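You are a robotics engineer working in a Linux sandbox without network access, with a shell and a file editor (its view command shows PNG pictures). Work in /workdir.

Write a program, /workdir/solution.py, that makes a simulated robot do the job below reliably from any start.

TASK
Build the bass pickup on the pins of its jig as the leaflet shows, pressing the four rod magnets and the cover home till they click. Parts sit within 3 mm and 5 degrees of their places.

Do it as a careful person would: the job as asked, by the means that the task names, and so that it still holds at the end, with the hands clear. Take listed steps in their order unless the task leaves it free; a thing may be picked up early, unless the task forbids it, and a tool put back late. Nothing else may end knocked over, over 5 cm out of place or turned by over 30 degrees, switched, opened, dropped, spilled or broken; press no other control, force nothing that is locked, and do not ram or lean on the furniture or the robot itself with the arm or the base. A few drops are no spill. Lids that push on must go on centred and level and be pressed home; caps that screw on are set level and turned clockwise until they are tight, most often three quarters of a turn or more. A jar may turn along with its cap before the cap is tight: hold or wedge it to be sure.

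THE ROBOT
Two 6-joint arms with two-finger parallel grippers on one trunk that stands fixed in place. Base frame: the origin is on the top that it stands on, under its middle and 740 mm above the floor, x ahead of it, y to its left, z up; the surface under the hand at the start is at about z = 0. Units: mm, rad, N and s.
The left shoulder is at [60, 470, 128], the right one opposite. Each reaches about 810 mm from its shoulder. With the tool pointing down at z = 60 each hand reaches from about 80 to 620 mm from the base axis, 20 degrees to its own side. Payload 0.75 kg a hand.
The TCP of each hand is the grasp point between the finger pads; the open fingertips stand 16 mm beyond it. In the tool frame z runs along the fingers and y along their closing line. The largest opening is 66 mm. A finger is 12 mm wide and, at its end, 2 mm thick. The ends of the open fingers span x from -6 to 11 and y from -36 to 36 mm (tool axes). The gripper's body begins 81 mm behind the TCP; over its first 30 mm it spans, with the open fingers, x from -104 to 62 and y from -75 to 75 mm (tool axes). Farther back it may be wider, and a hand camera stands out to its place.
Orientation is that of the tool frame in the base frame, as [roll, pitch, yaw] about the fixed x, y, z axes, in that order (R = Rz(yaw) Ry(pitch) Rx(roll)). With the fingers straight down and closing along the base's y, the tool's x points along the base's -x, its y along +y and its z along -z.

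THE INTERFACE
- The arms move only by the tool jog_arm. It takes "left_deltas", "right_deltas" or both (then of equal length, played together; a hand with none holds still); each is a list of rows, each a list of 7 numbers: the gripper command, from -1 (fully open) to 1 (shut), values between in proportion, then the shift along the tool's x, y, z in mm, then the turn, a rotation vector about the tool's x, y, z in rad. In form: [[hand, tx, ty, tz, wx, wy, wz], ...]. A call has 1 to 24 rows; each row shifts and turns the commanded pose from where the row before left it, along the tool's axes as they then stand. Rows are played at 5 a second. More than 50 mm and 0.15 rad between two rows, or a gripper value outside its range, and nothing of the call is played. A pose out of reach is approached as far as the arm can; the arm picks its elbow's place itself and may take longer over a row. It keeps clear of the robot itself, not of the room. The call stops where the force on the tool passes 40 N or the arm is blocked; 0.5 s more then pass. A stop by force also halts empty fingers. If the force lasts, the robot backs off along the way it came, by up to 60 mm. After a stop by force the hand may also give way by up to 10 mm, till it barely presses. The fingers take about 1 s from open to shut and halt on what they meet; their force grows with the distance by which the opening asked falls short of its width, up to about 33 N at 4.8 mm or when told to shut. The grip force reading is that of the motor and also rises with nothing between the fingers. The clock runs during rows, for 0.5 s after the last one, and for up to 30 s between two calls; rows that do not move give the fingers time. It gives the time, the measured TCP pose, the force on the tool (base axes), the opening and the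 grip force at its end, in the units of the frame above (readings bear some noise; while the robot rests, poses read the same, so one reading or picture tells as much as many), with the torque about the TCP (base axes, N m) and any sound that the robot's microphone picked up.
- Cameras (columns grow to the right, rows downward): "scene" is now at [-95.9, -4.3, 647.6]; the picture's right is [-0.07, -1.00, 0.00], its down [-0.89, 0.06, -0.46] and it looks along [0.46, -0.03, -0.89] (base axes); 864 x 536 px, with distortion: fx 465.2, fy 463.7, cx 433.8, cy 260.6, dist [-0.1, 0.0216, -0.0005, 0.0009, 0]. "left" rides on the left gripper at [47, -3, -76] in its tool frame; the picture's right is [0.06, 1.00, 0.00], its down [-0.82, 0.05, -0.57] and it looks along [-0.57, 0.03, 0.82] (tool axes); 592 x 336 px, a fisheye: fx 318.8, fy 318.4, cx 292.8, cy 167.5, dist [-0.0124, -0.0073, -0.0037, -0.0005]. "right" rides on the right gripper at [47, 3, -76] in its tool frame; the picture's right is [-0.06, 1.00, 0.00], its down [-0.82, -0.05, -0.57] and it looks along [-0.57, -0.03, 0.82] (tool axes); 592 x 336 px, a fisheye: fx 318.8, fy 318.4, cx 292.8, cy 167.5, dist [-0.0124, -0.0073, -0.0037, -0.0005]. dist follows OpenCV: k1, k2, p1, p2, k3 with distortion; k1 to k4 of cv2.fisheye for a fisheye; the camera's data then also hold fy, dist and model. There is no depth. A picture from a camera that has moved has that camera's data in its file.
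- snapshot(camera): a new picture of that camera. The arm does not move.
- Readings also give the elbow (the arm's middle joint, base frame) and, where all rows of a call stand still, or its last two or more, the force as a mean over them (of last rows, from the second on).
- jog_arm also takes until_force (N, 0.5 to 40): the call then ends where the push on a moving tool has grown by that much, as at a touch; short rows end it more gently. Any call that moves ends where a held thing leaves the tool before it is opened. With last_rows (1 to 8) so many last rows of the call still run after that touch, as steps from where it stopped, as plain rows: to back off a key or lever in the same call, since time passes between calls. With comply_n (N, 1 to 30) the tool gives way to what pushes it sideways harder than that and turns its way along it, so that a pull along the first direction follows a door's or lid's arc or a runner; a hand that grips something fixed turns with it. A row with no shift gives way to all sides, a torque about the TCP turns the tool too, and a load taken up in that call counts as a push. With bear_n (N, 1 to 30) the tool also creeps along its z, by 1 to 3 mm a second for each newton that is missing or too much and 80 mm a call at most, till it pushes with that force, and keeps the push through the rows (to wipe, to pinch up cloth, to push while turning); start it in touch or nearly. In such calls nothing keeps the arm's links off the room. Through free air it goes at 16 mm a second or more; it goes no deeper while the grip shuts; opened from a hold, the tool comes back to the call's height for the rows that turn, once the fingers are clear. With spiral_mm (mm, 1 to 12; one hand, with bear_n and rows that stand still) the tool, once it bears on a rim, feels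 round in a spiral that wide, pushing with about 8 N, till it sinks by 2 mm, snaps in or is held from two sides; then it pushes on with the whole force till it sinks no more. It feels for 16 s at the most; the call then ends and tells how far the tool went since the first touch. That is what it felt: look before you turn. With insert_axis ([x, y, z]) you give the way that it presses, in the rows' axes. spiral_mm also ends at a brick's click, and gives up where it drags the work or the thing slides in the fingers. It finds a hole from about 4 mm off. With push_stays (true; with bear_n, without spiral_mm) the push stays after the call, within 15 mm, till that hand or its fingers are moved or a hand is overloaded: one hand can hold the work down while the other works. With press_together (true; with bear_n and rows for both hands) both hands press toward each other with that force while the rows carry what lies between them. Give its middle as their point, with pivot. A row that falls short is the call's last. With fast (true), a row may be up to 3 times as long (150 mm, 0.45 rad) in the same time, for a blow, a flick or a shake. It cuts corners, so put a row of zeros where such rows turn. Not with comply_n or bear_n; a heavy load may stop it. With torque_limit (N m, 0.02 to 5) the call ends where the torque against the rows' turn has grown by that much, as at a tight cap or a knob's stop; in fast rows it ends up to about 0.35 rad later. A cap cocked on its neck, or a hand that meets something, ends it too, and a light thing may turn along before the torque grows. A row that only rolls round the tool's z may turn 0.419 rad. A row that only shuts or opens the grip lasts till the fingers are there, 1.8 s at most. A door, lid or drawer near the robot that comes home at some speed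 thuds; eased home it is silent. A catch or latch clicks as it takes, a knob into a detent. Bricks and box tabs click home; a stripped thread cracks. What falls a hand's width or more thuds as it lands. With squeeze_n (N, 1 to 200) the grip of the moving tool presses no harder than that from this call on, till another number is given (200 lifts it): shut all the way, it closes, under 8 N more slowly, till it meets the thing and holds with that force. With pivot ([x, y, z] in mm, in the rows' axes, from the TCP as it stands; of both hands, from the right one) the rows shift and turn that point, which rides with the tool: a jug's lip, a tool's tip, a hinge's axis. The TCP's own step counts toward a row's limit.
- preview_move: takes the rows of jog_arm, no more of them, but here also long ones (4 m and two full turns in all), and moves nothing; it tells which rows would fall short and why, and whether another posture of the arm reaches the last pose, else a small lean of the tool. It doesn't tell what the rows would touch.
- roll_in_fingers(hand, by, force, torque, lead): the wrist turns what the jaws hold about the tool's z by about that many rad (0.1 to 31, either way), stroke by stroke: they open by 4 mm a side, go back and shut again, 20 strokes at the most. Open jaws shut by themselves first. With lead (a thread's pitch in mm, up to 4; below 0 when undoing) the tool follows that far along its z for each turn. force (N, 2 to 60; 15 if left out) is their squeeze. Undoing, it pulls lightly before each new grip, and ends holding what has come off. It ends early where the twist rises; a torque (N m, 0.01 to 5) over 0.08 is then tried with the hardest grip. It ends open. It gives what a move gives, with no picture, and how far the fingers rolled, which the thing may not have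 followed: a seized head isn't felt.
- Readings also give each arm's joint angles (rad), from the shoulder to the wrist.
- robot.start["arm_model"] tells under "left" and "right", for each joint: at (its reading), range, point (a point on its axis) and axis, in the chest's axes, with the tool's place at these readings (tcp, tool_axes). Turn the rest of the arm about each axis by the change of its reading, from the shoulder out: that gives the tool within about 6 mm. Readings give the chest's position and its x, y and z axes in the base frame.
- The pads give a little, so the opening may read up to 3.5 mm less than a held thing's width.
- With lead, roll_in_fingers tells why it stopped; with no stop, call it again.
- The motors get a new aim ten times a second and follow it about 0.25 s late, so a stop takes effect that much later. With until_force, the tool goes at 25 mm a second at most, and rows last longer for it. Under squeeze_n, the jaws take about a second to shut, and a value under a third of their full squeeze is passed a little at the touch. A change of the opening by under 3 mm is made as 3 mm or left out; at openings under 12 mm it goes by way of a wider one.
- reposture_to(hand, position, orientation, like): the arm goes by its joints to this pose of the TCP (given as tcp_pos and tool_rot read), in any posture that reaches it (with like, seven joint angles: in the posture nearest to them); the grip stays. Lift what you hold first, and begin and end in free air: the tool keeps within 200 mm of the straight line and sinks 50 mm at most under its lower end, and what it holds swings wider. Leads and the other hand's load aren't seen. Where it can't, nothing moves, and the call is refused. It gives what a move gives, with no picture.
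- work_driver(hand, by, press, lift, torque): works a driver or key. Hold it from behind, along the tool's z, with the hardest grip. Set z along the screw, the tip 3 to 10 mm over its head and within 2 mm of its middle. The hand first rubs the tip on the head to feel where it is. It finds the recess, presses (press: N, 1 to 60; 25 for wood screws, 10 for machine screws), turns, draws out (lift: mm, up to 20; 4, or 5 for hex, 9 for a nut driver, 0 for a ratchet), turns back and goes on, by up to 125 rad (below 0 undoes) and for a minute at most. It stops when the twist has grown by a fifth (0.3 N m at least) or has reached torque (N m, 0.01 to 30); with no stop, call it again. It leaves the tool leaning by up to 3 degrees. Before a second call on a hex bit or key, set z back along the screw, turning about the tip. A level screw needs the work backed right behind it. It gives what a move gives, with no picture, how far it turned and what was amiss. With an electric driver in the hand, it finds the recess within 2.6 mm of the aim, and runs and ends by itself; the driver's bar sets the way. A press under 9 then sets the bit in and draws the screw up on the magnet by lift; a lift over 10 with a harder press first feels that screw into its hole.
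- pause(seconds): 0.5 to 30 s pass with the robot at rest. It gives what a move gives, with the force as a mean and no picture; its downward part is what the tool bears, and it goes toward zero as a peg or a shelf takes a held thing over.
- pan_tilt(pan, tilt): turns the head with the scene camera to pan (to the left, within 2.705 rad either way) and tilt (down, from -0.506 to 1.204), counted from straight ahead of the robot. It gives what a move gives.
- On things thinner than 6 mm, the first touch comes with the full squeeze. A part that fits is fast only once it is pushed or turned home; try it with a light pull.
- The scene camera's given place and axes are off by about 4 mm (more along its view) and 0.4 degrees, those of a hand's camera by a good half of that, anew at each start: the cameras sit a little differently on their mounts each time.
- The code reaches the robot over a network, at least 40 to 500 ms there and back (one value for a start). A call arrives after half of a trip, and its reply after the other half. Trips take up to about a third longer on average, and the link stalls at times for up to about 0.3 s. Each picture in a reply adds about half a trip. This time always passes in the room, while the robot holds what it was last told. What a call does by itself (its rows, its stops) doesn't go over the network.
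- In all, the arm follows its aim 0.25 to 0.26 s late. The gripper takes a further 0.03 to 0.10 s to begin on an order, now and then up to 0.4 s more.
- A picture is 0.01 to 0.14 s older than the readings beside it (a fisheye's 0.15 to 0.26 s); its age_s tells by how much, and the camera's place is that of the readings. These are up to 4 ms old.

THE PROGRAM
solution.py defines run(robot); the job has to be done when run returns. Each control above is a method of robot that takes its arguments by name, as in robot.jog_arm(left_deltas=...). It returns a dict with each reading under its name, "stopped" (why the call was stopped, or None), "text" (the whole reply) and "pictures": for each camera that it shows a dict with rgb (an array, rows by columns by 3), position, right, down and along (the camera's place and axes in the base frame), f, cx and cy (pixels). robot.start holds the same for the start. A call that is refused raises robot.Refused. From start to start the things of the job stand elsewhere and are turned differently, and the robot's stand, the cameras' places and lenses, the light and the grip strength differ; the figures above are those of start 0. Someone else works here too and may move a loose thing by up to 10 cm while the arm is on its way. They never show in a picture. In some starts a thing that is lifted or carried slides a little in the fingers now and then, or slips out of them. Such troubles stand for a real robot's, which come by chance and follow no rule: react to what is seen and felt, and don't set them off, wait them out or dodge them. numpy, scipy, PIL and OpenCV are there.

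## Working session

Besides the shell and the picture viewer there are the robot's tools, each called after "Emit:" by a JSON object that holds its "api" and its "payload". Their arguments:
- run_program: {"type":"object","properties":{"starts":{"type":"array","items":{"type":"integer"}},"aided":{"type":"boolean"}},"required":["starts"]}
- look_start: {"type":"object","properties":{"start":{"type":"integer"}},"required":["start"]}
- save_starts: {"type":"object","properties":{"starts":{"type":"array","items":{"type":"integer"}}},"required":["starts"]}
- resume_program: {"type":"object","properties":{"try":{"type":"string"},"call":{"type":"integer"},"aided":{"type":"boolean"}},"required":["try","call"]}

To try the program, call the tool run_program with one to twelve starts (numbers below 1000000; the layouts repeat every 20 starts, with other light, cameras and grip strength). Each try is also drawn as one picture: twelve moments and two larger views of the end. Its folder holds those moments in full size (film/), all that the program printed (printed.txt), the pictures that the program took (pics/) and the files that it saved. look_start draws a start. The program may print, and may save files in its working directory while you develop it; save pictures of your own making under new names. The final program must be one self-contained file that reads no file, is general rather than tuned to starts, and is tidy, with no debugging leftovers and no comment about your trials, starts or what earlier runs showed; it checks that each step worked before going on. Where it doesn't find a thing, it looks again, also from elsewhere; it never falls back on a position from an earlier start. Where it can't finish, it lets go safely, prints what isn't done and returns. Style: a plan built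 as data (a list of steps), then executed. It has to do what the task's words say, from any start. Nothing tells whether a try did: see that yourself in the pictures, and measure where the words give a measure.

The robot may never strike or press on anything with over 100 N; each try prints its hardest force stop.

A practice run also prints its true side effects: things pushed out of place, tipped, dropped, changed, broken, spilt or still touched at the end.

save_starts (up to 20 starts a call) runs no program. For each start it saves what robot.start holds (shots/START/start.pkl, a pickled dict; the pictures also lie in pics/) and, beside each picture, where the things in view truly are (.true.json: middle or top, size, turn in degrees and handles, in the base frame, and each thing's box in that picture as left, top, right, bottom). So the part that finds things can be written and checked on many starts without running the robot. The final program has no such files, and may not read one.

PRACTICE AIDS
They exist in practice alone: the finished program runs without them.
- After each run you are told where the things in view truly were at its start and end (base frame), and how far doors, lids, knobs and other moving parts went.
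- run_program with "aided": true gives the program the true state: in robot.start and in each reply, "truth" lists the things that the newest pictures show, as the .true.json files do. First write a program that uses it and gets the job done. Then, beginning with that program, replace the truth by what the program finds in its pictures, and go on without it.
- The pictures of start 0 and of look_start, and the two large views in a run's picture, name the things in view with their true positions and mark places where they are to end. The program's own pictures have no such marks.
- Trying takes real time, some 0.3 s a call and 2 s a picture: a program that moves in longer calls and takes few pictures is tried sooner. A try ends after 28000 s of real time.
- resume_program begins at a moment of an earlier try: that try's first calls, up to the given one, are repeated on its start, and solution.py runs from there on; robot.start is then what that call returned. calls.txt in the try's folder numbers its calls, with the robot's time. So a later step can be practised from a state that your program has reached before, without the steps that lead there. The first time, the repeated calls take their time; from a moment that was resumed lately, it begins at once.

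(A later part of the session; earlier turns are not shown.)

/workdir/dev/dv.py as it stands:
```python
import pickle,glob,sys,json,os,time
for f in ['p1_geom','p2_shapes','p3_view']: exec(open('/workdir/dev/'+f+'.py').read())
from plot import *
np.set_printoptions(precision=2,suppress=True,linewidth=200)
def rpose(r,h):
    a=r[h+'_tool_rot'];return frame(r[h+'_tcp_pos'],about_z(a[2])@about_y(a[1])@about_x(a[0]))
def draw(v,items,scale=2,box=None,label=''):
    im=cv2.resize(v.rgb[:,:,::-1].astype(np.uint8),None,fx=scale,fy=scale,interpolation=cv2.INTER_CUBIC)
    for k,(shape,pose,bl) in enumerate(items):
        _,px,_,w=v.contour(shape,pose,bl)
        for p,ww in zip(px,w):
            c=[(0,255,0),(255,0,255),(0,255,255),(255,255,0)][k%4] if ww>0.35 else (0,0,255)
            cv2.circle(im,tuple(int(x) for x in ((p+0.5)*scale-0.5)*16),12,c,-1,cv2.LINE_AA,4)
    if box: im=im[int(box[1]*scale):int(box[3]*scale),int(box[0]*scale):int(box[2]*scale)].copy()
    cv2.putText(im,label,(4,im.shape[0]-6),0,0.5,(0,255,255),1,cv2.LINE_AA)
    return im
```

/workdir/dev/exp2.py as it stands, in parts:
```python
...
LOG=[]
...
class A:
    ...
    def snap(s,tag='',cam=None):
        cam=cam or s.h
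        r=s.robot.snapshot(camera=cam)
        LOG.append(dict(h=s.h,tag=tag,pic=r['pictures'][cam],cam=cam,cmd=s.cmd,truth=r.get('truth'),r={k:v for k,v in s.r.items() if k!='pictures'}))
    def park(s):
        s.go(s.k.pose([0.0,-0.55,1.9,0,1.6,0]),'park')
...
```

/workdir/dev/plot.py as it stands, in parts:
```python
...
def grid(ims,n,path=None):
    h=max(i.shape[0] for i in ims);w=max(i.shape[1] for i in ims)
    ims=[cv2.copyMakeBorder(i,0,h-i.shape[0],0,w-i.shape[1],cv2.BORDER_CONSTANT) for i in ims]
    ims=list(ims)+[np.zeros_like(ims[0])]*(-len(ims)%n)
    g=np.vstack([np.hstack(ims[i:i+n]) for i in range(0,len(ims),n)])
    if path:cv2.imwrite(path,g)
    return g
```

View /workdir/v/g_jig.png

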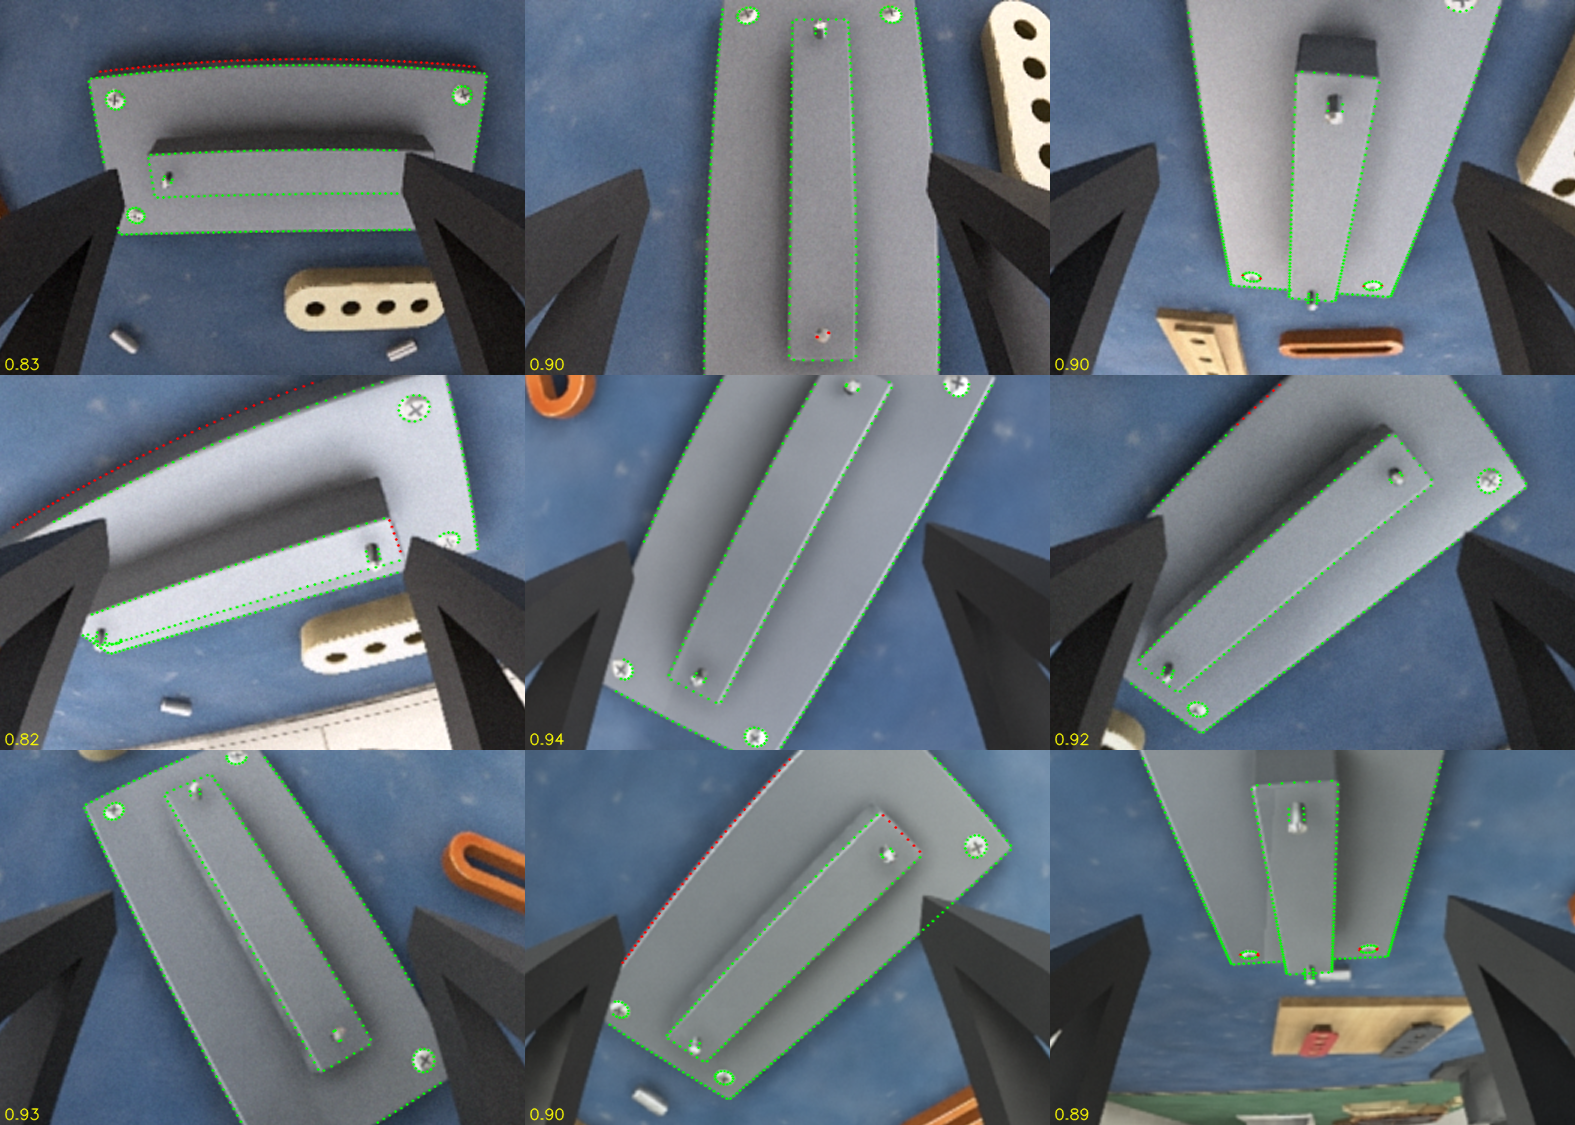

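```bash
cd /workdir/dev; cat > e_scene.py <<'EOF'
def run(robot):
    try:
        R=A(robot,'right');L=A(robot,'left')
        L.park();R.park();robot.pan_tilt(pan=0,tilt=1.05);R.snap('scene','scene');R.snap('finger');L.snap('finger')
    finally: pickle.dump(dict(start={k:v for k,v in robot.start.items() if k!='pictures'},log=LOG),open('log.pkl','wb'))
EOF
cat p1_geom.py exp2.py e_scene.py > ../solution.py
```

```text
(no output)
```

Emit:
{"api": "run_program", "payload": {"starts": [100,101,102,103,104,105,106,107,108,109], "aided": true}}

```text
start 100: the program ran to its end; ended at 9 s after 8 calls; force stops 0; side effects: none; picture: runs/010_start100/film.png
truly, at the start (base frame, mm): long bobbin plate middle [326.0, 187.0, 17.0], turned -94.0 degrees; copper coil middle [407.0, 69.0, 6.0], turned -7.0 degrees; short bobbin plate middle [406.0, 181.0, 17.0], turned -94.0 degrees; rod magnet middle [297.0, 49.0, 5.0], turned 12.0 degrees; rod magnet middle [460.0, -171.0, 5.0], turned -114.0 degrees; rod magnet middle [459.0, -259.0, 5.0], turned -48.0 degrees; rod magnet middle [516.0, -124.0, 5.0], turned -24.0 degrees; oval pickup cover middle [184.0, 5.0, 8.0], turned -115.0 degrees; ribbed parts board middle [366.0, 184.0, 8.0], turned -94.0 degrees; magnet rack middle [430.0, -279.0, 7.0], turned -51.0 degrees; leaflet middle [657.0, -37.0, 133.0], turned -95.0 degrees
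truly, at the end (base frame, mm): long bobbin plate middle [326.0, 187.0, 17.0], turned -94.0 degrees; copper coil middle [407.0, 69.0, 6.0], turned -7.0 degrees; short bobbin plate middle [406.0, 181.0, 17.0], turned -94.0 degrees; rod magnet middle [297.0, 49.0, 5.0], turned 12.0 degrees; rod magnet middle [460.0, -171.0, 5.0], turned -114.0 degrees; rod magnet middle [459.0, -259.0, 5.0], turned -48.0 degrees; rod magnet middle [516.0, -124.0, 5.0], turned -24.0 degrees; oval pickup cover middle [184.0, 5.0, 8.0], turned -115.0 degrees; magnet rack middle [430.0, -279.0, 7.0], turned -51.0 degrees; ribbed parts board middle [366.0, 184.0, 8.0], turned -94.0 degrees; short tone bar middle [250.0, 810.0, 7.0], turned 0.0 degrees

start 101: the program ran to its end; ended at 9 s after 8 calls; force stops 0; side effects: none; picture: runs/010_start101/film.png
truly, at the start (base frame, mm): long bobbin plate middle [273.0, 143.0, 17.0], turned -57.0 degrees; copper coil middle [546.0, -268.0, 6.0], turned -32.0 degrees; short bobbin plate middle [340.0, 187.0, 17.0], turned -57.0 degrees; rod magnet middle [357.0, 25.0, 5.0], turned -97.0 degrees; rod magnet middle [283.0, -261.0, 5.0], turned 67.0 degrees; rod magnet middle [206.0, 17.0, 5.0], turned 113.0 degrees; rod magnet middle [399.0, -90.0, 5.0], turned 164.0 degrees; oval pickup cover middle [98.0, -78.0, 8.0], turned 55.0 degrees; ribbed parts board middle [307.0, 165.0, 8.0], turned -57.0 degrees; leaflet middle [539.0, 32.0, 133.0], turned -86.0 degrees; magnet rack middle [200.0, -290.0, 7.0], turned -90.0 degrees
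truly, at the end (base frame, mm): long bobbin plate middle [273.0, 143.0, 17.0], turned -57.0 degrees; copper coil middle [546.0, -268.0, 6.0], turned -32.0 degrees; short bobbin plate middle [340.0, 187.0, 17.0], turned -57.0 degrees; rod magnet middle [357.0, 25.0, 5.0], turned -97.0 degrees; rod magnet middle [283.0, -261.0, 5.0], turned 67.0 degrees; rod magnet middle [206.0, 17.0, 5.0], turned 113.0 degrees; rod magnet middle [399.0, -90.0, 5.0], turned 164.0 degrees; oval pickup cover middle [98.0, -78.0, 8.0], turned 55.0 degrees; magnet rack middle [200.0, -290.0, 7.0], turned -90.0 degrees; ribbed parts board middle [307.0, 165.0, 8.0], turned -57.0 degrees

start 102: the program ran to its end; ended at 6 s after 8 calls; force stops 0; side effects: none; picture: runs/010_start102/film.png
truly, at the start (base frame, mm): long bobbin plate middle [306.0, 349.0, 17.0], turned -116.0 degrees; copper coil middle [464.0, 75.0, 6.0], turned -161.0 degrees; short bobbin plate middle [378.0, 314.0, 17.0], turned -116.0 degrees; rod magnet middle [173.0, 76.0, 5.0], turned 43.0 degrees; rod magnet middle [197.0, -41.0, 5.0], turned 16.0 degrees; rod magnet middle [209.0, 74.0, 5.0], turned -26.0 degrees; rod magnet middle [283.0, 64.0, 5.0], turned 39.0 degrees; oval pickup cover middle [406.0, -77.0, 8.0], turned 40.0 degrees; ribbed parts board middle [342.0, 332.0, 8.0], turned -116.0 degrees; magnet rack middle [300.0, -140.0, 7.0], turned -90.0 degrees
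truly, at the end (base frame, mm): long bobbin plate middle [306.0, 349.0, 17.0], turned -116.0 degrees; copper coil middle [464.0, 75.0, 6.0], turned -161.0 degrees; short bobbin plate middle [378.0, 314.0, 17.0], turned -116.0 degrees; rod magnet middle [173.0, 76.0, 5.0], turned 43.0 degrees; rod magnet middle [197.0, -41.0, 5.0], turned 16.0 degrees; rod magnet middle [209.0, 74.0, 5.0], turned -26.0 degrees; rod magnet middle [283.0, 64.0, 5.0], turned 39.0 degrees; oval pickup cover middle [406.0, -77.0, 8.0], turned 40.0 degrees; ribbed parts board middle [342.0, 332.0, 8.0], turned -116.0 degrees; magnet rack middle [300.0, -140.0, 7.0], turned -90.0 degrees

start 103: the program ran to its end; ended at 11 s after 8 calls; force stops 0; side effects: none; picture: runs/010_start103/film.png
truly, at the start (base frame, mm): long bobbin plate middle [195.0, 182.0, 17.0], turned -59.0 degrees; copper coil middle [320.0, -325.0, 6.0], turned 59.0 degrees; short bobbin plate middle [263.0, 223.0, 17.0], turned -59.0 degrees; rod magnet middle [183.0, 49.0, 5.0], turned 47.0 degrees; rod magnet middle [327.0, -178.0, 5.0], turned 63.0 degrees; rod magnet middle [215.0, -422.0, 5.0], turned 156.0 degrees; rod magnet middle [47.0, -221.0, 5.0], turned -6.0 degrees; oval pickup cover middle [131.0, -163.0, 8.0], turned -10.0 degrees; leaflet middle [492.0, 14.0, 133.0], turned -95.0 degrees; ribbed parts board middle [229.0, 203.0, 8.0], turned -59.0 degrees; magnet rack middle [200.0, -290.0, 7.0], turned -90.0 degrees
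truly, at the end (base frame, mm): long bobbin plate middle [195.0, 182.0, 17.0], turned -59.0 degrees; copper coil middle [320.0, -325.0, 6.0], turned 59.0 degrees; short bobbin plate middle [263.0, 223.0, 17.0], turned -59.0 degrees; rod magnet middle [183.0, 49.0, 5.0], turned 47.0 degrees; rod magnet middle [327.0, -178.0, 5.0], turned 63.0 degrees; rod magnet middle [215.0, -422.0, 5.0], turned 156.0 degrees; rod magnet middle [47.0, -221.0, 5.0], turned -6.0 degrees; oval pickup cover middle [131.0, -163.0, 8.0], turned -10.0 degrees; magnet rack middle [200.0, -290.0, 7.0], turned -90.0 degrees; ribbed parts board middle [229.0, 203.0, 8.0], turned -59.0 degrees

start 104: the program ran to its end; ended at 11 s after 8 calls; force stops 0; side effects: none; picture: runs/010_start104/film.png
truly, at the start (base frame, mm): long bobbin plate middle [286.0, 248.0, 17.0], turned -62.0 degrees; copper coil middle [343.0, -136.0, 6.0], turned 15.0 degrees; short bobbin plate middle [357.0, 285.0, 17.0], turned -62.0 degrees; rod magnet middle [274.0, -308.0, 5.0], turned 43.0 degrees; rod magnet middle [164.0, -46.0, 5.0], turned 147.0 degrees; rod magnet middle [451.0, 99.0, 5.0], turned 33.0 degrees; rod magnet middle [440.0, -72.0, 5.0], turned -55.0 degrees; oval pickup cover middle [406.0, 71.0, 8.0], turned -90.0 degrees; ribbed parts board middle [322.0, 266.0, 8.0], turned -62.0 degrees; leaflet middle [593.0, 9.0, 133.0], turned -86.0 degrees; magnet rack middle [250.0, -190.0, 7.0], turned -90.0 degrees
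truly, at the end (base frame, mm): long bobbin plate middle [286.0, 248.0, 17.0], turned -62.0 degrees; copper coil middle [343.0, -136.0, 6.0], turned 15.0 degrees; short bobbin plate middle [357.0, 285.0, 17.0], turned -62.0 degrees; rod magnet middle [274.0, -308.0, 5.0], turned 43.0 degrees; rod magnet middle [164.0, -46.0, 5.0], turned 147.0 degrees; rod magnet middle [451.0, 99.0, 5.0], turned 33.0 degrees; rod magnet middle [440.0, -72.0, 5.0], turned -55.0 degrees; oval pickup cover middle [406.0, 71.0, 8.0], turned -90.0 degrees; ribbed parts board middle [322.0, 266.0, 8.0], turned -62.0 degrees; magnet rack middle [250.0, -190.0, 7.0], turned -90.0 degrees

start 105: the program ran to its end; ended at 11 s after 8 calls; force stops 0; side effects: none; picture: runs/010_start105/film.png
truly, at the start (base frame, mm): long bobbin plate middle [149.0, 248.0, 17.0], turned -109.0 degrees; copper coil middle [246.0, -130.0, 6.0], turned -86.0 degrees; short bobbin plate middle [224.0, 221.0, 17.0], turned -109.0 degrees; rod magnet middle [121.0, 44.0, 5.0], turned -122.0 degrees; rod magnet middle [291.0, -31.0, 5.0], turned -177.0 degrees; rod magnet middle [454.0, -242.0, 5.0], turned 112.0 degrees; rod magnet middle [155.0, -79.0, 5.0], turned 73.0 degrees; oval pickup cover middle [345.0, -268.0, 8.0], turned 86.0 degrees; leaflet middle [462.0, 128.0, 133.0], turned -77.0 degrees; magnet rack middle [150.0, -190.0, 7.0], turned -90.0 degrees; ribbed parts board middle [186.0, 234.0, 8.0], turned -109.0 degrees
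truly, at the end (base frame, mm): long bobbin plate middle [149.0, 248.0, 17.0], turned -109.0 degrees; copper coil middle [246.0, -130.0, 6.0], turned -86.0 degrees; short bobbin plate middle [224.0, 221.0, 17.0], turned -109.0 degrees; rod magnet middle [121.0, 44.0, 5.0], turned -122.0 degrees; rod magnet middle [291.0, -31.0, 5.0], turned -177.0 degrees; rod magnet middle [454.0, -242.0, 5.0], turned 112.0 degrees; rod magnet middle [155.0, -79.0, 5.0], turned 73.0 degrees; oval pickup cover middle [345.0, -268.0, 8.0], turned 86.0 degrees; ribbed parts board middle [186.0, 234.0, 8.0], turned -109.0 degrees; magnet rack middle [150.0, -190.0, 7.0], turned -90.0 degrees; leaflet middle [462.0, 128.0, 133.0], turned -77.0 degrees

start 106: the program ran to its end; ended at 9 s after 8 calls; force stops 0; side effects: none; picture: runs/010_start106/film.png
truly, at the start (base frame, mm): long bobbin plate middle [120.0, 211.0, 17.0], turned -109.0 degrees; copper coil middle [284.0, -224.0, 6.0], turned 166.0 degrees; short bobbin plate middle [196.0, 185.0, 17.0], turned -109.0 degrees; rod magnet middle [136.0, -109.0, 5.0], turned 83.0 degrees; rod magnet middle [311.0, -301.0, 5.0], turned 77.0 degrees; rod magnet middle [310.0, -395.0, 5.0], turned -12.0 degrees; rod magnet middle [205.0, -343.0, 5.0], turned -128.0 degrees; oval pickup cover middle [312.0, -130.0, 8.0], turned 123.0 degrees; leaflet middle [463.0, 50.0, 133.0], turned -90.0 degrees; ribbed parts board middle [158.0, 198.0, 8.0], turned -109.0 degrees; magnet rack middle [150.0, -240.0, 7.0], turned -90.0 degrees
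truly, at the end (base frame, mm): long bobbin plate middle [120.0, 211.0, 17.0], turned -109.0 degrees; copper coil middle [284.0, -224.0, 6.0], turned 166.0 degrees; short bobbin plate middle [196.0, 185.0, 17.0], turned -109.0 degrees; rod magnet middle [136.0, -109.0, 5.0], turned 83.0 degrees; rod magnet middle [311.0, -301.0, 5.0], turned 77.0 degrees; rod magnet middle [310.0, -395.0, 5.0], turned -12.0 degrees; rod magnet middle [205.0, -343.0, 5.0], turned -128.0 degrees; oval pickup cover middle [312.0, -130.0, 8.0], turned 123.0 degrees; magnet rack middle [150.0, -240.0, 7.0], turned -90.0 degrees; ribbed parts board middle [158.0, 198.0, 8.0], turned -109.0 degrees

start 107: the program ran to its end; ended at 8 s after 8 calls; force stops 0; side effects: none; picture: runs/010_start107/film.png
truly, at the start (base frame, mm): long bobbin plate middle [249.0, 256.0, 17.0], turned -112.0 degrees; copper coil middle [103.0, 12.0, 6.0], turned 9.0 degrees; short bobbin plate middle [323.0, 226.0, 17.0], turned -112.0 degrees; rod magnet middle [357.0, -100.0, 5.0], turned -18.0 degrees; rod magnet middle [447.0, -261.0, 5.0], turned -115.0 degrees; rod magnet middle [293.0, -132.0, 5.0], turned -65.0 degrees; rod magnet middle [179.0, 41.0, 5.0], turned 173.0 degrees; oval pickup cover middle [310.0, -217.0, 8.0], turned -98.0 degrees; ribbed parts board middle [286.0, 241.0, 8.0], turned -112.0 degrees; leaflet middle [536.0, 55.0, 133.0], turned -90.0 degrees; magnet rack middle [200.0, -190.0, 7.0], turned -90.0 degrees
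truly, at the end (base frame, mm): long bobbin plate middle [249.0, 256.0, 17.0], turned -112.0 degrees; copper coil middle [103.0, 12.0, 6.0], turned 9.0 degrees; short bobbin plate middle [323.0, 226.0, 17.0], turned -112.0 degrees; rod magnet middle [357.0, -100.0, 5.0], turned -18.0 degrees; rod magnet middle [447.0, -261.0, 5.0], turned -115.0 degrees; rod magnet middle [293.0, -132.0, 5.0], turned -65.0 degrees; rod magnet middle [179.0, 41.0, 5.0], turned 173.0 degrees; oval pickup cover middle [310.0, -217.0, 8.0], turned -98.0 degrees; ribbed parts board middle [286.0, 241.0, 8.0], turned -112.0 degrees; magnet rack middle [200.0, -190.0, 7.0], turned -90.0 degrees

start 108: the program ran to its end; ended at 10 s after 8 calls; force stops 0; side effects: none; picture: runs/010_start108/film.png
truly, at the start (base frame, mm): long bobbin plate middle [157.0, 194.0, 17.0], turned -93.0 degrees; copper coil middle [397.0, -377.0, 6.0], turned -30.0 degrees; short bobbin plate middle [237.0, 189.0, 17.0], turned -93.0 degrees; rod magnet middle [183.0, -226.0, 5.0], turned -86.0 degrees; rod magnet middle [186.0, 69.0, 5.0], turned 148.0 degrees; rod magnet middle [61.0, -303.0, 5.0], turned -145.0 degrees; rod magnet middle [195.0, -327.0, 5.0], turned -127.0 degrees; oval pickup cover middle [330.0, -190.0, 8.0], turned -98.0 degrees; ribbed parts board middle [197.0, 191.0, 8.0], turned -93.0 degrees; magnet rack middle [250.0, -240.0, 7.0], turned -90.0 degrees; leaflet middle [587.0, 49.0, 133.0], turned -82.0 degrees
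truly, at the end (base frame, mm): long bobbin plate middle [157.0, 194.0, 17.0], turned -93.0 degrees; copper coil middle [397.0, -377.0, 6.0], turned -30.0 degrees; short bobbin plate middle [237.0, 189.0, 17.0], turned -93.0 degrees; rod magnet middle [183.0, -226.0, 5.0], turned -86.0 degrees; rod magnet middle [186.0, 69.0, 5.0], turned 148.0 degrees; rod magnet middle [61.0, -303.0, 5.0], turned -145.0 degrees; rod magnet middle [195.0, -327.0, 5.0], turned -127.0 degrees; oval pickup cover middle [330.0, -190.0, 8.0], turned -98.0 degrees; magnet rack middle [250.0, -240.0, 7.0], turned -90.0 degrees; ribbed parts board middle [197.0, 191.0, 8.0], turned -93.0 degrees

start 109: the program ran to its end; ended at 11 s after 8 calls; force stops 0; side effects: none; picture: runs/010_start109/film.png
truly, at the start (base frame, mm): long bobbin plate middle [274.0, 154.0, 17.0], turned -105.0 degrees; copper coil middle [273.0, -164.0, 6.0], turned 142.0 degrees; short bobbin plate middle [352.0, 133.0, 17.0], turned -105.0 degrees; rod magnet middle [480.0, -53.0, 5.0], turned -84.0 degrees; rod magnet middle [259.0, -13.0, 5.0], turned -91.0 degrees; rod magnet middle [446.0, -94.0, 5.0], turned 138.0 degrees; rod magnet middle [181.0, -77.0, 5.0], turned -89.0 degrees; oval pickup cover middle [439.0, -235.0, 8.0], turned -122.0 degrees; ribbed parts board middle [313.0, 143.0, 8.0], turned -105.0 degrees; magnet rack middle [300.0, -290.0, 7.0], turned -90.0 degrees; leaflet middle [625.0, -143.0, 133.0], turned -89.0 degrees
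truly, at the end (base frame, mm): long bobbin plate middle [274.0, 154.0, 17.0], turned -105.0 degrees; copper coil middle [273.0, -164.0, 6.0], turned 142.0 degrees; short bobbin plate middle [352.0, 133.0, 17.0], turned -105.0 degrees; rod magnet middle [480.0, -53.0, 5.0], turned -84.0 degrees; rod magnet middle [259.0, -13.0, 5.0], turned -91.0 degrees; rod magnet middle [446.0, -94.0, 5.0], turned 138.0 degrees; rod magnet middle [181.0, -77.0, 5.0], turned -89.0 degrees; oval pickup cover middle [439.0, -235.0, 8.0], turned -122.0 degrees; magnet rack middle [300.0, -290.0, 7.0], turned -90.0 degrees; ribbed parts board middle [313.0, 143.0, 8.0], turned -105.0 degrees; short tone bar middle [250.0, 810.0, 7.0], turned 0.0 degrees
```

Emit:
{"api": "run_program", "payload": {"starts": [110,111,112,113,114,115,116,117,118,119], "aided": true}}

```text
start 110: the program ran to its end; ended at 9 s after 8 calls; force stops 0; side effects: none; picture: runs/011_start110/film.png
truly, at the start (base frame, mm): long bobbin plate middle [165.0, 255.0, 17.0], turned -53.0 degrees; copper coil middle [151.0, 64.0, 6.0], turned -46.0 degrees; short bobbin plate middle [229.0, 303.0, 17.0], turned -53.0 degrees; rod magnet middle [371.0, -154.0, 5.0], turned -16.0 degrees; rod magnet middle [104.0, -276.0, 5.0], turned -172.0 degrees; rod magnet middle [163.0, -84.0, 5.0], turned 40.0 degrees; rod magnet middle [277.0, -311.0, 5.0], turned 29.0 degrees; oval pickup cover middle [286.0, -128.0, 8.0], turned 91.0 degrees; leaflet middle [529.0, 111.0, 133.0], turned -91.0 degrees; magnet rack middle [200.0, -190.0, 7.0], turned -90.0 degrees; ribbed parts board middle [197.0, 279.0, 8.0], turned -53.0 degrees
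truly, at the end (base frame, mm): long bobbin plate middle [165.0, 255.0, 17.0], turned -53.0 degrees; copper coil middle [151.0, 64.0, 6.0], turned -46.0 degrees; short bobbin plate middle [229.0, 303.0, 17.0], turned -53.0 degrees; rod magnet middle [371.0, -154.0, 5.0], turned -16.0 degrees; rod magnet middle [104.0, -276.0, 5.0], turned -172.0 degrees; rod magnet middle [163.0, -84.0, 5.0], turned 40.0 degrees; rod magnet middle [277.0, -311.0, 5.0], turned 29.0 degrees; oval pickup cover middle [286.0, -128.0, 8.0], turned 91.0 degrees; ribbed parts board middle [197.0, 279.0, 8.0], turned -53.0 degrees; magnet rack middle [200.0, -190.0, 7.0], turned -90.0 degrees

start 111: the program ran to its end; ended at 11 s after 8 calls; force stops 0; side effects: none; picture: runs/011_start111/film.png
truly, at the start (base frame, mm): long bobbin plate middle [240.0, 242.0, 17.0], turned -98.0 degrees; copper coil middle [174.0, -3.0, 6.0], turned 81.0 degrees; short bobbin plate middle [319.0, 230.0, 17.0], turned -98.0 degrees; rod magnet middle [429.0, 68.0, 5.0], turned 132.0 degrees; rod magnet middle [58.0, -100.0, 5.0], turned -123.0 degrees; rod magnet middle [307.0, 100.0, 5.0], turned 85.0 degrees; rod magnet middle [382.0, -319.0, 5.0], turned -22.0 degrees; oval pickup cover middle [166.0, -298.0, 8.0], turned 89.0 degrees; ribbed parts board middle [279.0, 236.0, 8.0], turned -98.0 degrees; magnet rack middle [250.0, -240.0, 7.0], turned -90.0 degrees; leaflet middle [595.0, -6.0, 133.0], turned -93.0 degrees
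truly, at the end (base frame, mm): long bobbin plate middle [240.0, 242.0, 17.0], turned -98.0 degrees; copper coil middle [174.0, -3.0, 6.0], turned 81.0 degrees; short bobbin plate middle [319.0, 230.0, 17.0], turned -98.0 degrees; rod magnet middle [429.0, 68.0, 5.0], turned 132.0 degrees; rod magnet middle [58.0, -100.0, 5.0], turned -123.0 degrees; rod magnet middle [307.0, 100.0, 5.0], turned 85.0 degrees; rod magnet middle [382.0, -319.0, 5.0], turned -22.0 degrees; oval pickup cover middle [166.0, -298.0, 8.0], turned 89.0 degrees; magnet rack middle [250.0, -240.0, 7.0], turned -90.0 degrees; ribbed parts board middle [279.0, 236.0, 8.0], turned -98.0 degrees

start 112: the program ran to its end; ended at 9 s after 8 calls; force stops 0; side effects: none; picture: runs/011_start112/film.png
truly, at the start (base frame, mm): long bobbin plate middle [131.0, 275.0, 17.0], turned -75.0 degrees; copper coil middle [140.0, 20.0, 6.0], turned 6.0 degrees; short bobbin plate middle [208.0, 296.0, 17.0], turned -75.0 degrees; rod magnet middle [263.0, -108.0, 5.0], turned 130.0 degrees; rod magnet middle [158.0, -281.0, 5.0], turned -72.0 degrees; rod magnet middle [60.0, -151.0, 5.0], turned -172.0 degrees; rod magnet middle [277.0, -163.0, 5.0], turned -21.0 degrees; oval pickup cover middle [332.0, -78.0, 8.0], turned 51.0 degrees; leaflet middle [515.0, -15.0, 133.0], turned -83.0 degrees; magnet rack middle [239.0, -224.0, 7.0], turned -96.0 degrees; ribbed parts board middle [170.0, 285.0, 8.0], turned -75.0 degrees
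truly, at the end (base frame, mm): long bobbin plate middle [131.0, 275.0, 17.0], turned -75.0 degrees; copper coil middle [140.0, 20.0, 6.0], turned 6.0 degrees; short bobbin plate middle [208.0, 296.0, 17.0], turned -75.0 degrees; rod magnet middle [263.0, -108.0, 5.0], turned 130.0 degrees; rod magnet middle [158.0, -281.0, 5.0], turned -72.0 degrees; rod magnet middle [60.0, -151.0, 5.0], turned -172.0 degrees; rod magnet middle [277.0, -163.0, 5.0], turned -21.0 degrees; oval pickup cover middle [332.0, -78.0, 8.0], turned 51.0 degrees; ribbed parts board middle [170.0, 285.0, 8.0], turned -75.0 degrees; magnet rack middle [239.0, -224.0, 7.0], turned -96.0 degrees

start 113: the program ran to its end; ended at 9 s after 8 calls; force stops 0; side effects: none; picture: runs/011_start113/film.png
truly, at the start (base frame, mm): long bobbin plate middle [245.0, 147.0, 17.0], turned -51.0 degrees; copper coil middle [225.0, -92.0, 6.0], turned 161.0 degrees; short bobbin plate middle [307.0, 197.0, 17.0], turned -51.0 degrees; rod magnet middle [450.0, -84.0, 5.0], turned -12.0 degrees; rod magnet middle [311.0, -51.0, 5.0], turned -79.0 degrees; rod magnet middle [386.0, -249.0, 5.0], turned 107.0 degrees; rod magnet middle [223.0, -163.0, 5.0], turned 116.0 degrees; oval pickup cover middle [490.0, -443.0, 8.0], turned 133.0 degrees; ribbed parts board middle [276.0, 172.0, 8.0], turned -51.0 degrees; magnet rack middle [300.0, -290.0, 7.0], turned -90.0 degrees; leaflet middle [598.0, -82.0, 133.0], turned -86.0 degrees
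truly, at the end (base frame, mm): long bobbin plate middle [245.0, 147.0, 17.0], turned -51.0 degrees; copper coil middle [225.0, -92.0, 6.0], turned 161.0 degrees; short bobbin plate middle [307.0, 197.0, 17.0], turned -51.0 degrees; rod magnet middle [450.0, -84.0, 5.0], turned -12.0 degrees; rod magnet middle [311.0, -51.0, 5.0], turned -79.0 degrees; rod magnet middle [386.0, -249.0, 5.0], turned 107.0 degrees; rod magnet middle [223.0, -163.0, 5.0], turned 116.0 degrees; oval pickup cover middle [490.0, -443.0, 8.0], turned 133.0 degrees; magnet rack middle [300.0, -290.0, 7.0], turned -90.0 degrees; ribbed parts board middle [276.0, 172.0, 8.0], turned -51.0 degrees; short tone bar middle [250.0, 810.0, 7.0], turned 0.0 degrees

start 114: the program ran to its end; ended at 10 s after 8 calls; force stops 0; side effects: none; picture: runs/011_start114/film.png
truly, at the start (base frame, mm): long bobbin plate middle [182.0, 223.0, 17.0], turned -98.0 degrees; copper coil middle [65.0, -196.0, 6.0], turned 112.0 degrees; short bobbin plate middle [262.0, 212.0, 17.0], turned -98.0 degrees; rod magnet middle [201.0, -357.0, 5.0], turned 115.0 degrees; rod magnet middle [381.0, -175.0, 5.0], turned -9.0 degrees; rod magnet middle [244.0, -127.0, 5.0], turned -151.0 degrees; rod magnet middle [177.0, -153.0, 5.0], turned -47.0 degrees; oval pickup cover middle [435.0, -226.0, 8.0], turned 81.0 degrees; ribbed parts board middle [222.0, 217.0, 8.0], turned -98.0 degrees; magnet rack middle [250.0, -240.0, 7.0], turned -90.0 degrees; leaflet middle [592.0, 63.0, 133.0], turned -90.0 degrees
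truly, at the end (base frame, mm): long bobbin plate middle [182.0, 223.0, 17.0], turned -98.0 degrees; copper coil middle [65.0, -196.0, 6.0], turned 112.0 degrees; short bobbin plate middle [262.0, 212.0, 17.0], turned -98.0 degrees; rod magnet middle [201.0, -357.0, 5.0], turned 115.0 degrees; rod magnet middle [381.0, -175.0, 5.0], turned -9.0 degrees; rod magnet middle [244.0, -127.0, 5.0], turned -151.0 degrees; rod magnet middle [177.0, -153.0, 5.0], turned -47.0 degrees; oval pickup cover middle [435.0, -226.0, 8.0], turned 81.0 degrees; magnet rack middle [250.0, -240.0, 7.0], turned -90.0 degrees; ribbed parts board middle [222.0, 217.0, 8.0], turned -98.0 degrees

start 115: the program ran to its end; ended at 9 s after 8 calls; force stops 0; side effects: none; picture: runs/011_start115/film.png
truly, at the start (base frame, mm): long bobbin plate middle [139.0, 235.0, 17.0], turned -117.0 degrees; copper coil middle [195.0, 28.0, 6.0], turned -80.0 degrees; short bobbin plate middle [210.0, 199.0, 17.0], turned -117.0 degrees; rod magnet middle [50.0, -285.0, 5.0], turned 67.0 degrees; rod magnet middle [133.0, -18.0, 5.0], turned -120.0 degrees; rod magnet middle [123.0, -138.0, 5.0], turned -92.0 degrees; rod magnet middle [363.0, -301.0, 5.0], turned -170.0 degrees; oval pickup cover middle [361.0, -407.0, 8.0], turned 72.0 degrees; leaflet middle [510.0, 37.0, 133.0], turned -102.0 degrees; ribbed parts board middle [175.0, 217.0, 8.0], turned -117.0 degrees; magnet rack middle [200.0, -240.0, 7.0], turned -90.0 degrees
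truly, at the end (base frame, mm): long bobbin plate middle [139.0, 235.0, 17.0], turned -117.0 degrees; copper coil middle [195.0, 28.0, 6.0], turned -80.0 degrees; short bobbin plate middle [210.0, 199.0, 17.0], turned -117.0 degrees; rod magnet middle [50.0, -285.0, 5.0], turned 67.0 degrees; rod magnet middle [133.0, -18.0, 5.0], turned -120.0 degrees; rod magnet middle [123.0, -138.0, 5.0], turned -92.0 degrees; rod magnet middle [363.0, -301.0, 5.0], turned -170.0 degrees; oval pickup cover middle [361.0, -407.0, 8.0], turned 72.0 degrees; magnet rack middle [200.0, -240.0, 7.0], turned -90.0 degrees; ribbed parts board middle [175.0, 217.0, 8.0], turned -117.0 degrees

start 116: the program ran to its end; ended at 10 s after 8 calls; force stops 0; side effects: none; picture: runs/011_start116/film.png
truly, at the start (base frame, mm): long bobbin plate middle [283.0, 166.0, 17.0], turned -89.0 degrees; copper coil middle [434.0, -21.0, 6.0], turned 82.0 degrees; short bobbin plate middle [363.0, 168.0, 17.0], turned -89.0 degrees; rod magnet middle [206.0, 10.0, 5.0], turned -81.0 degrees; rod magnet middle [62.0, -282.0, 5.0], turned -157.0 degrees; rod magnet middle [157.0, -93.0, 5.0], turned -96.0 degrees; rod magnet middle [147.0, -42.0, 5.0], turned -3.0 degrees; oval pickup cover middle [442.0, -341.0, 8.0], turned 166.0 degrees; ribbed parts board middle [323.0, 167.0, 8.0], turned -89.0 degrees; magnet rack middle [250.0, -240.0, 7.0], turned -90.0 degrees; leaflet middle [606.0, 47.0, 133.0], turned -85.0 degrees
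truly, at the end (base frame, mm): long bobbin plate middle [283.0, 166.0, 17.0], turned -89.0 degrees; copper coil middle [434.0, -21.0, 6.0], turned 82.0 degrees; short bobbin plate middle [363.0, 168.0, 17.0], turned -89.0 degrees; rod magnet middle [206.0, 10.0, 5.0], turned -81.0 degrees; rod magnet middle [62.0, -282.0, 5.0], turned -157.0 degrees; rod magnet middle [157.0, -93.0, 5.0], turned -96.0 degrees; rod magnet middle [147.0, -42.0, 5.0], turned -3.0 degrees; oval pickup cover middle [442.0, -341.0, 8.0], turned 166.0 degrees; magnet rack middle [250.0, -240.0, 7.0], turned -90.0 degrees; ribbed parts board middle [323.0, 167.0, 8.0], turned -89.0 degrees

start 117: the program ran to its end; ended at 9 s after 8 calls; force stops 0; side effects: none; picture: runs/011_start117/film.png
truly, at the start (base frame, mm): long bobbin plate middle [206.0, 162.0, 17.0], turned -99.0 degrees; copper coil middle [490.0, -34.0, 6.0], turned -74.0 degrees; short bobbin plate middle [285.0, 150.0, 17.0], turned -99.0 degrees; rod magnet middle [297.0, -39.0, 5.0], turned -153.0 degrees; rod magnet middle [255.0, -174.0, 13.0], turned -53.0 degrees; rod magnet middle [466.0, -145.0, 5.0], turned 36.0 degrees; rod magnet middle [387.0, -92.0, 5.0], turned 89.0 degrees; oval pickup cover middle [252.0, -339.0, 8.0], turned 38.0 degrees; magnet rack middle [270.0, -151.0, 7.0], turned -60.0 degrees; ribbed parts board middle [246.0, 156.0, 8.0], turned -99.0 degrees; leaflet middle [642.0, 106.0, 133.0], turned -88.0 degrees
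truly, at the end (base frame, mm): long bobbin plate middle [206.0, 162.0, 17.0], turned -99.0 degrees; copper coil middle [490.0, -34.0, 6.0], turned -74.0 degrees; short bobbin plate middle [285.0, 150.0, 17.0], turned -99.0 degrees; rod magnet middle [297.0, -39.0, 5.0], turned -153.0 degrees; rod magnet middle [255.0, -174.0, 13.0], turned -53.0 degrees; rod magnet middle [466.0, -145.0, 5.0], turned 36.0 degrees; rod magnet middle [387.0, -92.0, 5.0], turned 89.0 degrees; oval pickup cover middle [252.0, -339.0, 8.0], turned 38.0 degrees; ribbed parts board middle [246.0, 156.0, 8.0], turned -99.0 degrees; magnet rack middle [270.0, -151.0, 7.0], turned -60.0 degrees

start 118: the program ran to its end; ended at 9 s after 8 calls; force stops 0; side effects: none; picture: runs/011_start118/film.png
truly, at the start (base frame, mm): long bobbin plate middle [231.0, 178.0, 17.0], turned -77.0 degrees; copper coil middle [392.0, -301.0, 6.0], turned 19.0 degrees; short bobbin plate middle [309.0, 195.0, 17.0], turned -77.0 degrees; rod magnet middle [167.0, -288.0, 5.0], turned 17.0 degrees; rod magnet middle [379.0, -204.0, 5.0], turned 147.0 degrees; rod magnet middle [442.0, -249.0, 5.0], turned -87.0 degrees; rod magnet middle [210.0, -76.0, 5.0], turned 118.0 degrees; oval pickup cover middle [254.0, -360.0, 8.0], turned -4.0 degrees; ribbed parts board middle [270.0, 186.0, 8.0], turned -77.0 degrees; magnet rack middle [250.0, -240.0, 7.0], turned -90.0 degrees; leaflet middle [592.0, -9.0, 133.0], turned -89.0 degrees
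truly, at the end (base frame, mm): long bobbin plate middle [231.0, 178.0, 17.0], turned -77.0 degrees; copper coil middle [392.0, -301.0, 6.0], turned 19.0 degrees; short bobbin plate middle [309.0, 195.0, 17.0], turned -77.0 degrees; rod magnet middle [167.0, -288.0, 5.0], turned 17.0 degrees; rod magnet middle [379.0, -204.0, 5.0], turned 147.0 degrees; rod magnet middle [442.0, -249.0, 5.0], turned -87.0 degrees; rod magnet middle [210.0, -76.0, 5.0], turned 118.0 degrees; oval pickup cover middle [254.0, -360.0, 8.0], turned -4.0 degrees; magnet rack middle [250.0, -240.0, 7.0], turned -90.0 degrees; ribbed parts board middle [270.0, 186.0, 8.0], turned -77.0 degrees

start 119: the program ran to its end; ended at 12 s after 8 calls; force stops 0; side effects: none; picture: runs/011_start119/film.png
truly, at the start (base frame, mm): long bobbin plate middle [155.0, 149.0, 17.0], turned -113.0 degrees; copper coil middle [201.0, -137.0, 6.0], turned 30.0 degrees; short bobbin plate middle [229.0, 119.0, 17.0], turned -113.0 degrees; rod magnet middle [329.0, -257.0, 5.0], turned 50.0 degrees; rod magnet middle [188.0, -326.0, 5.0], turned -76.0 degrees; rod magnet middle [454.0, -224.0, 5.0], turned 148.0 degrees; rod magnet middle [399.0, -255.0, 5.0], turned -41.0 degrees; oval pickup cover middle [399.0, -151.0, 8.0], turned -103.0 degrees; ribbed parts board middle [192.0, 134.0, 8.0], turned -113.0 degrees; magnet rack middle [250.0, -290.0, 7.0], turned -90.0 degrees; leaflet middle [604.0, -115.0, 133.0], turned -94.0 degrees
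truly, at the end (base frame, mm): long bobbin plate middle [155.0, 149.0, 17.0], turned -113.0 degrees; copper coil middle [201.0, -137.0, 6.0], turned 30.0 degrees; short bobbin plate middle [229.0, 119.0, 17.0], turned -113.0 degrees; rod magnet middle [329.0, -257.0, 5.0], turned 50.0 degrees; rod magnet middle [188.0, -326.0, 5.0], turned -76.0 degrees; rod magnet middle [454.0, -224.0, 5.0], turned 148.0 degrees; rod magnet middle [399.0, -255.0, 5.0], turned -41.0 degrees; oval pickup cover middle [399.0, -151.0, 8.0], turned -103.0 degrees; magnet rack middle [250.0, -290.0, 7.0], turned -90.0 degrees; short tone bar middle [200.0, 810.0, 7.0], turned 0.0 degrees; ribbed parts board middle [192.0, 134.0, 8.0], turned -113.0 degrees
```

```bash
cd /workdir/dev; cat > scn.py <<'EOF'
from dv import *
def scenes():
    out=[]
    for s in range(100,120):
        d=pickle.load(open(glob.glob('/workdir/runs/01[01]_start%d/log.pkl'%s)[0],'rb'))
        e=[e for e in d['log'] if e['tag']=='scene'][0]
        out.append((s,e['pic'],e['truth'],d))
    return out
if __name__=='__main__':
    S=scenes()
    grid([cv2.resize(np.array(p['rgb'],np.uint8)[:,:,::-1],None,fx=0.62,fy=0.62,interpolation=cv2.INTER_AREA) for s,p,t,d in S[:12]],3,'../v/a.png')
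    print([np.round(p['position']).tolist() for s,p,t,d in S])
EOF
python3 scn.py
```

```text
[[-93.0, -0.0, 650.0], [-93.0, 0.0, 650.0], [-93.0, -0.0, 650.0], [-93.0, -0.0, 650.0], [-93.0, -0.0, 650.0], [-93.0, 0.0, 650.0], [-93.0, 0.0, 650.0], [-93.0, 0.0, 650.0], [-93.0, -0.0, 650.0], [-93.0, -0.0, 650.0], [-93.0, 0.0, 650.0], [-93.0, -0.0, 650.0], [-93.0, -0.0, 650.0], [-93.0, -0.0, 650.0], [-93.0, -0.0, 650.0], [-93.0, -0.0, 650.0], [-93.0, -0.0, 650.0], [-93.0, 0.0, 650.0], [-93.0, -0.0, 650.0], [-93.0, 0.0, 650.0]]
```

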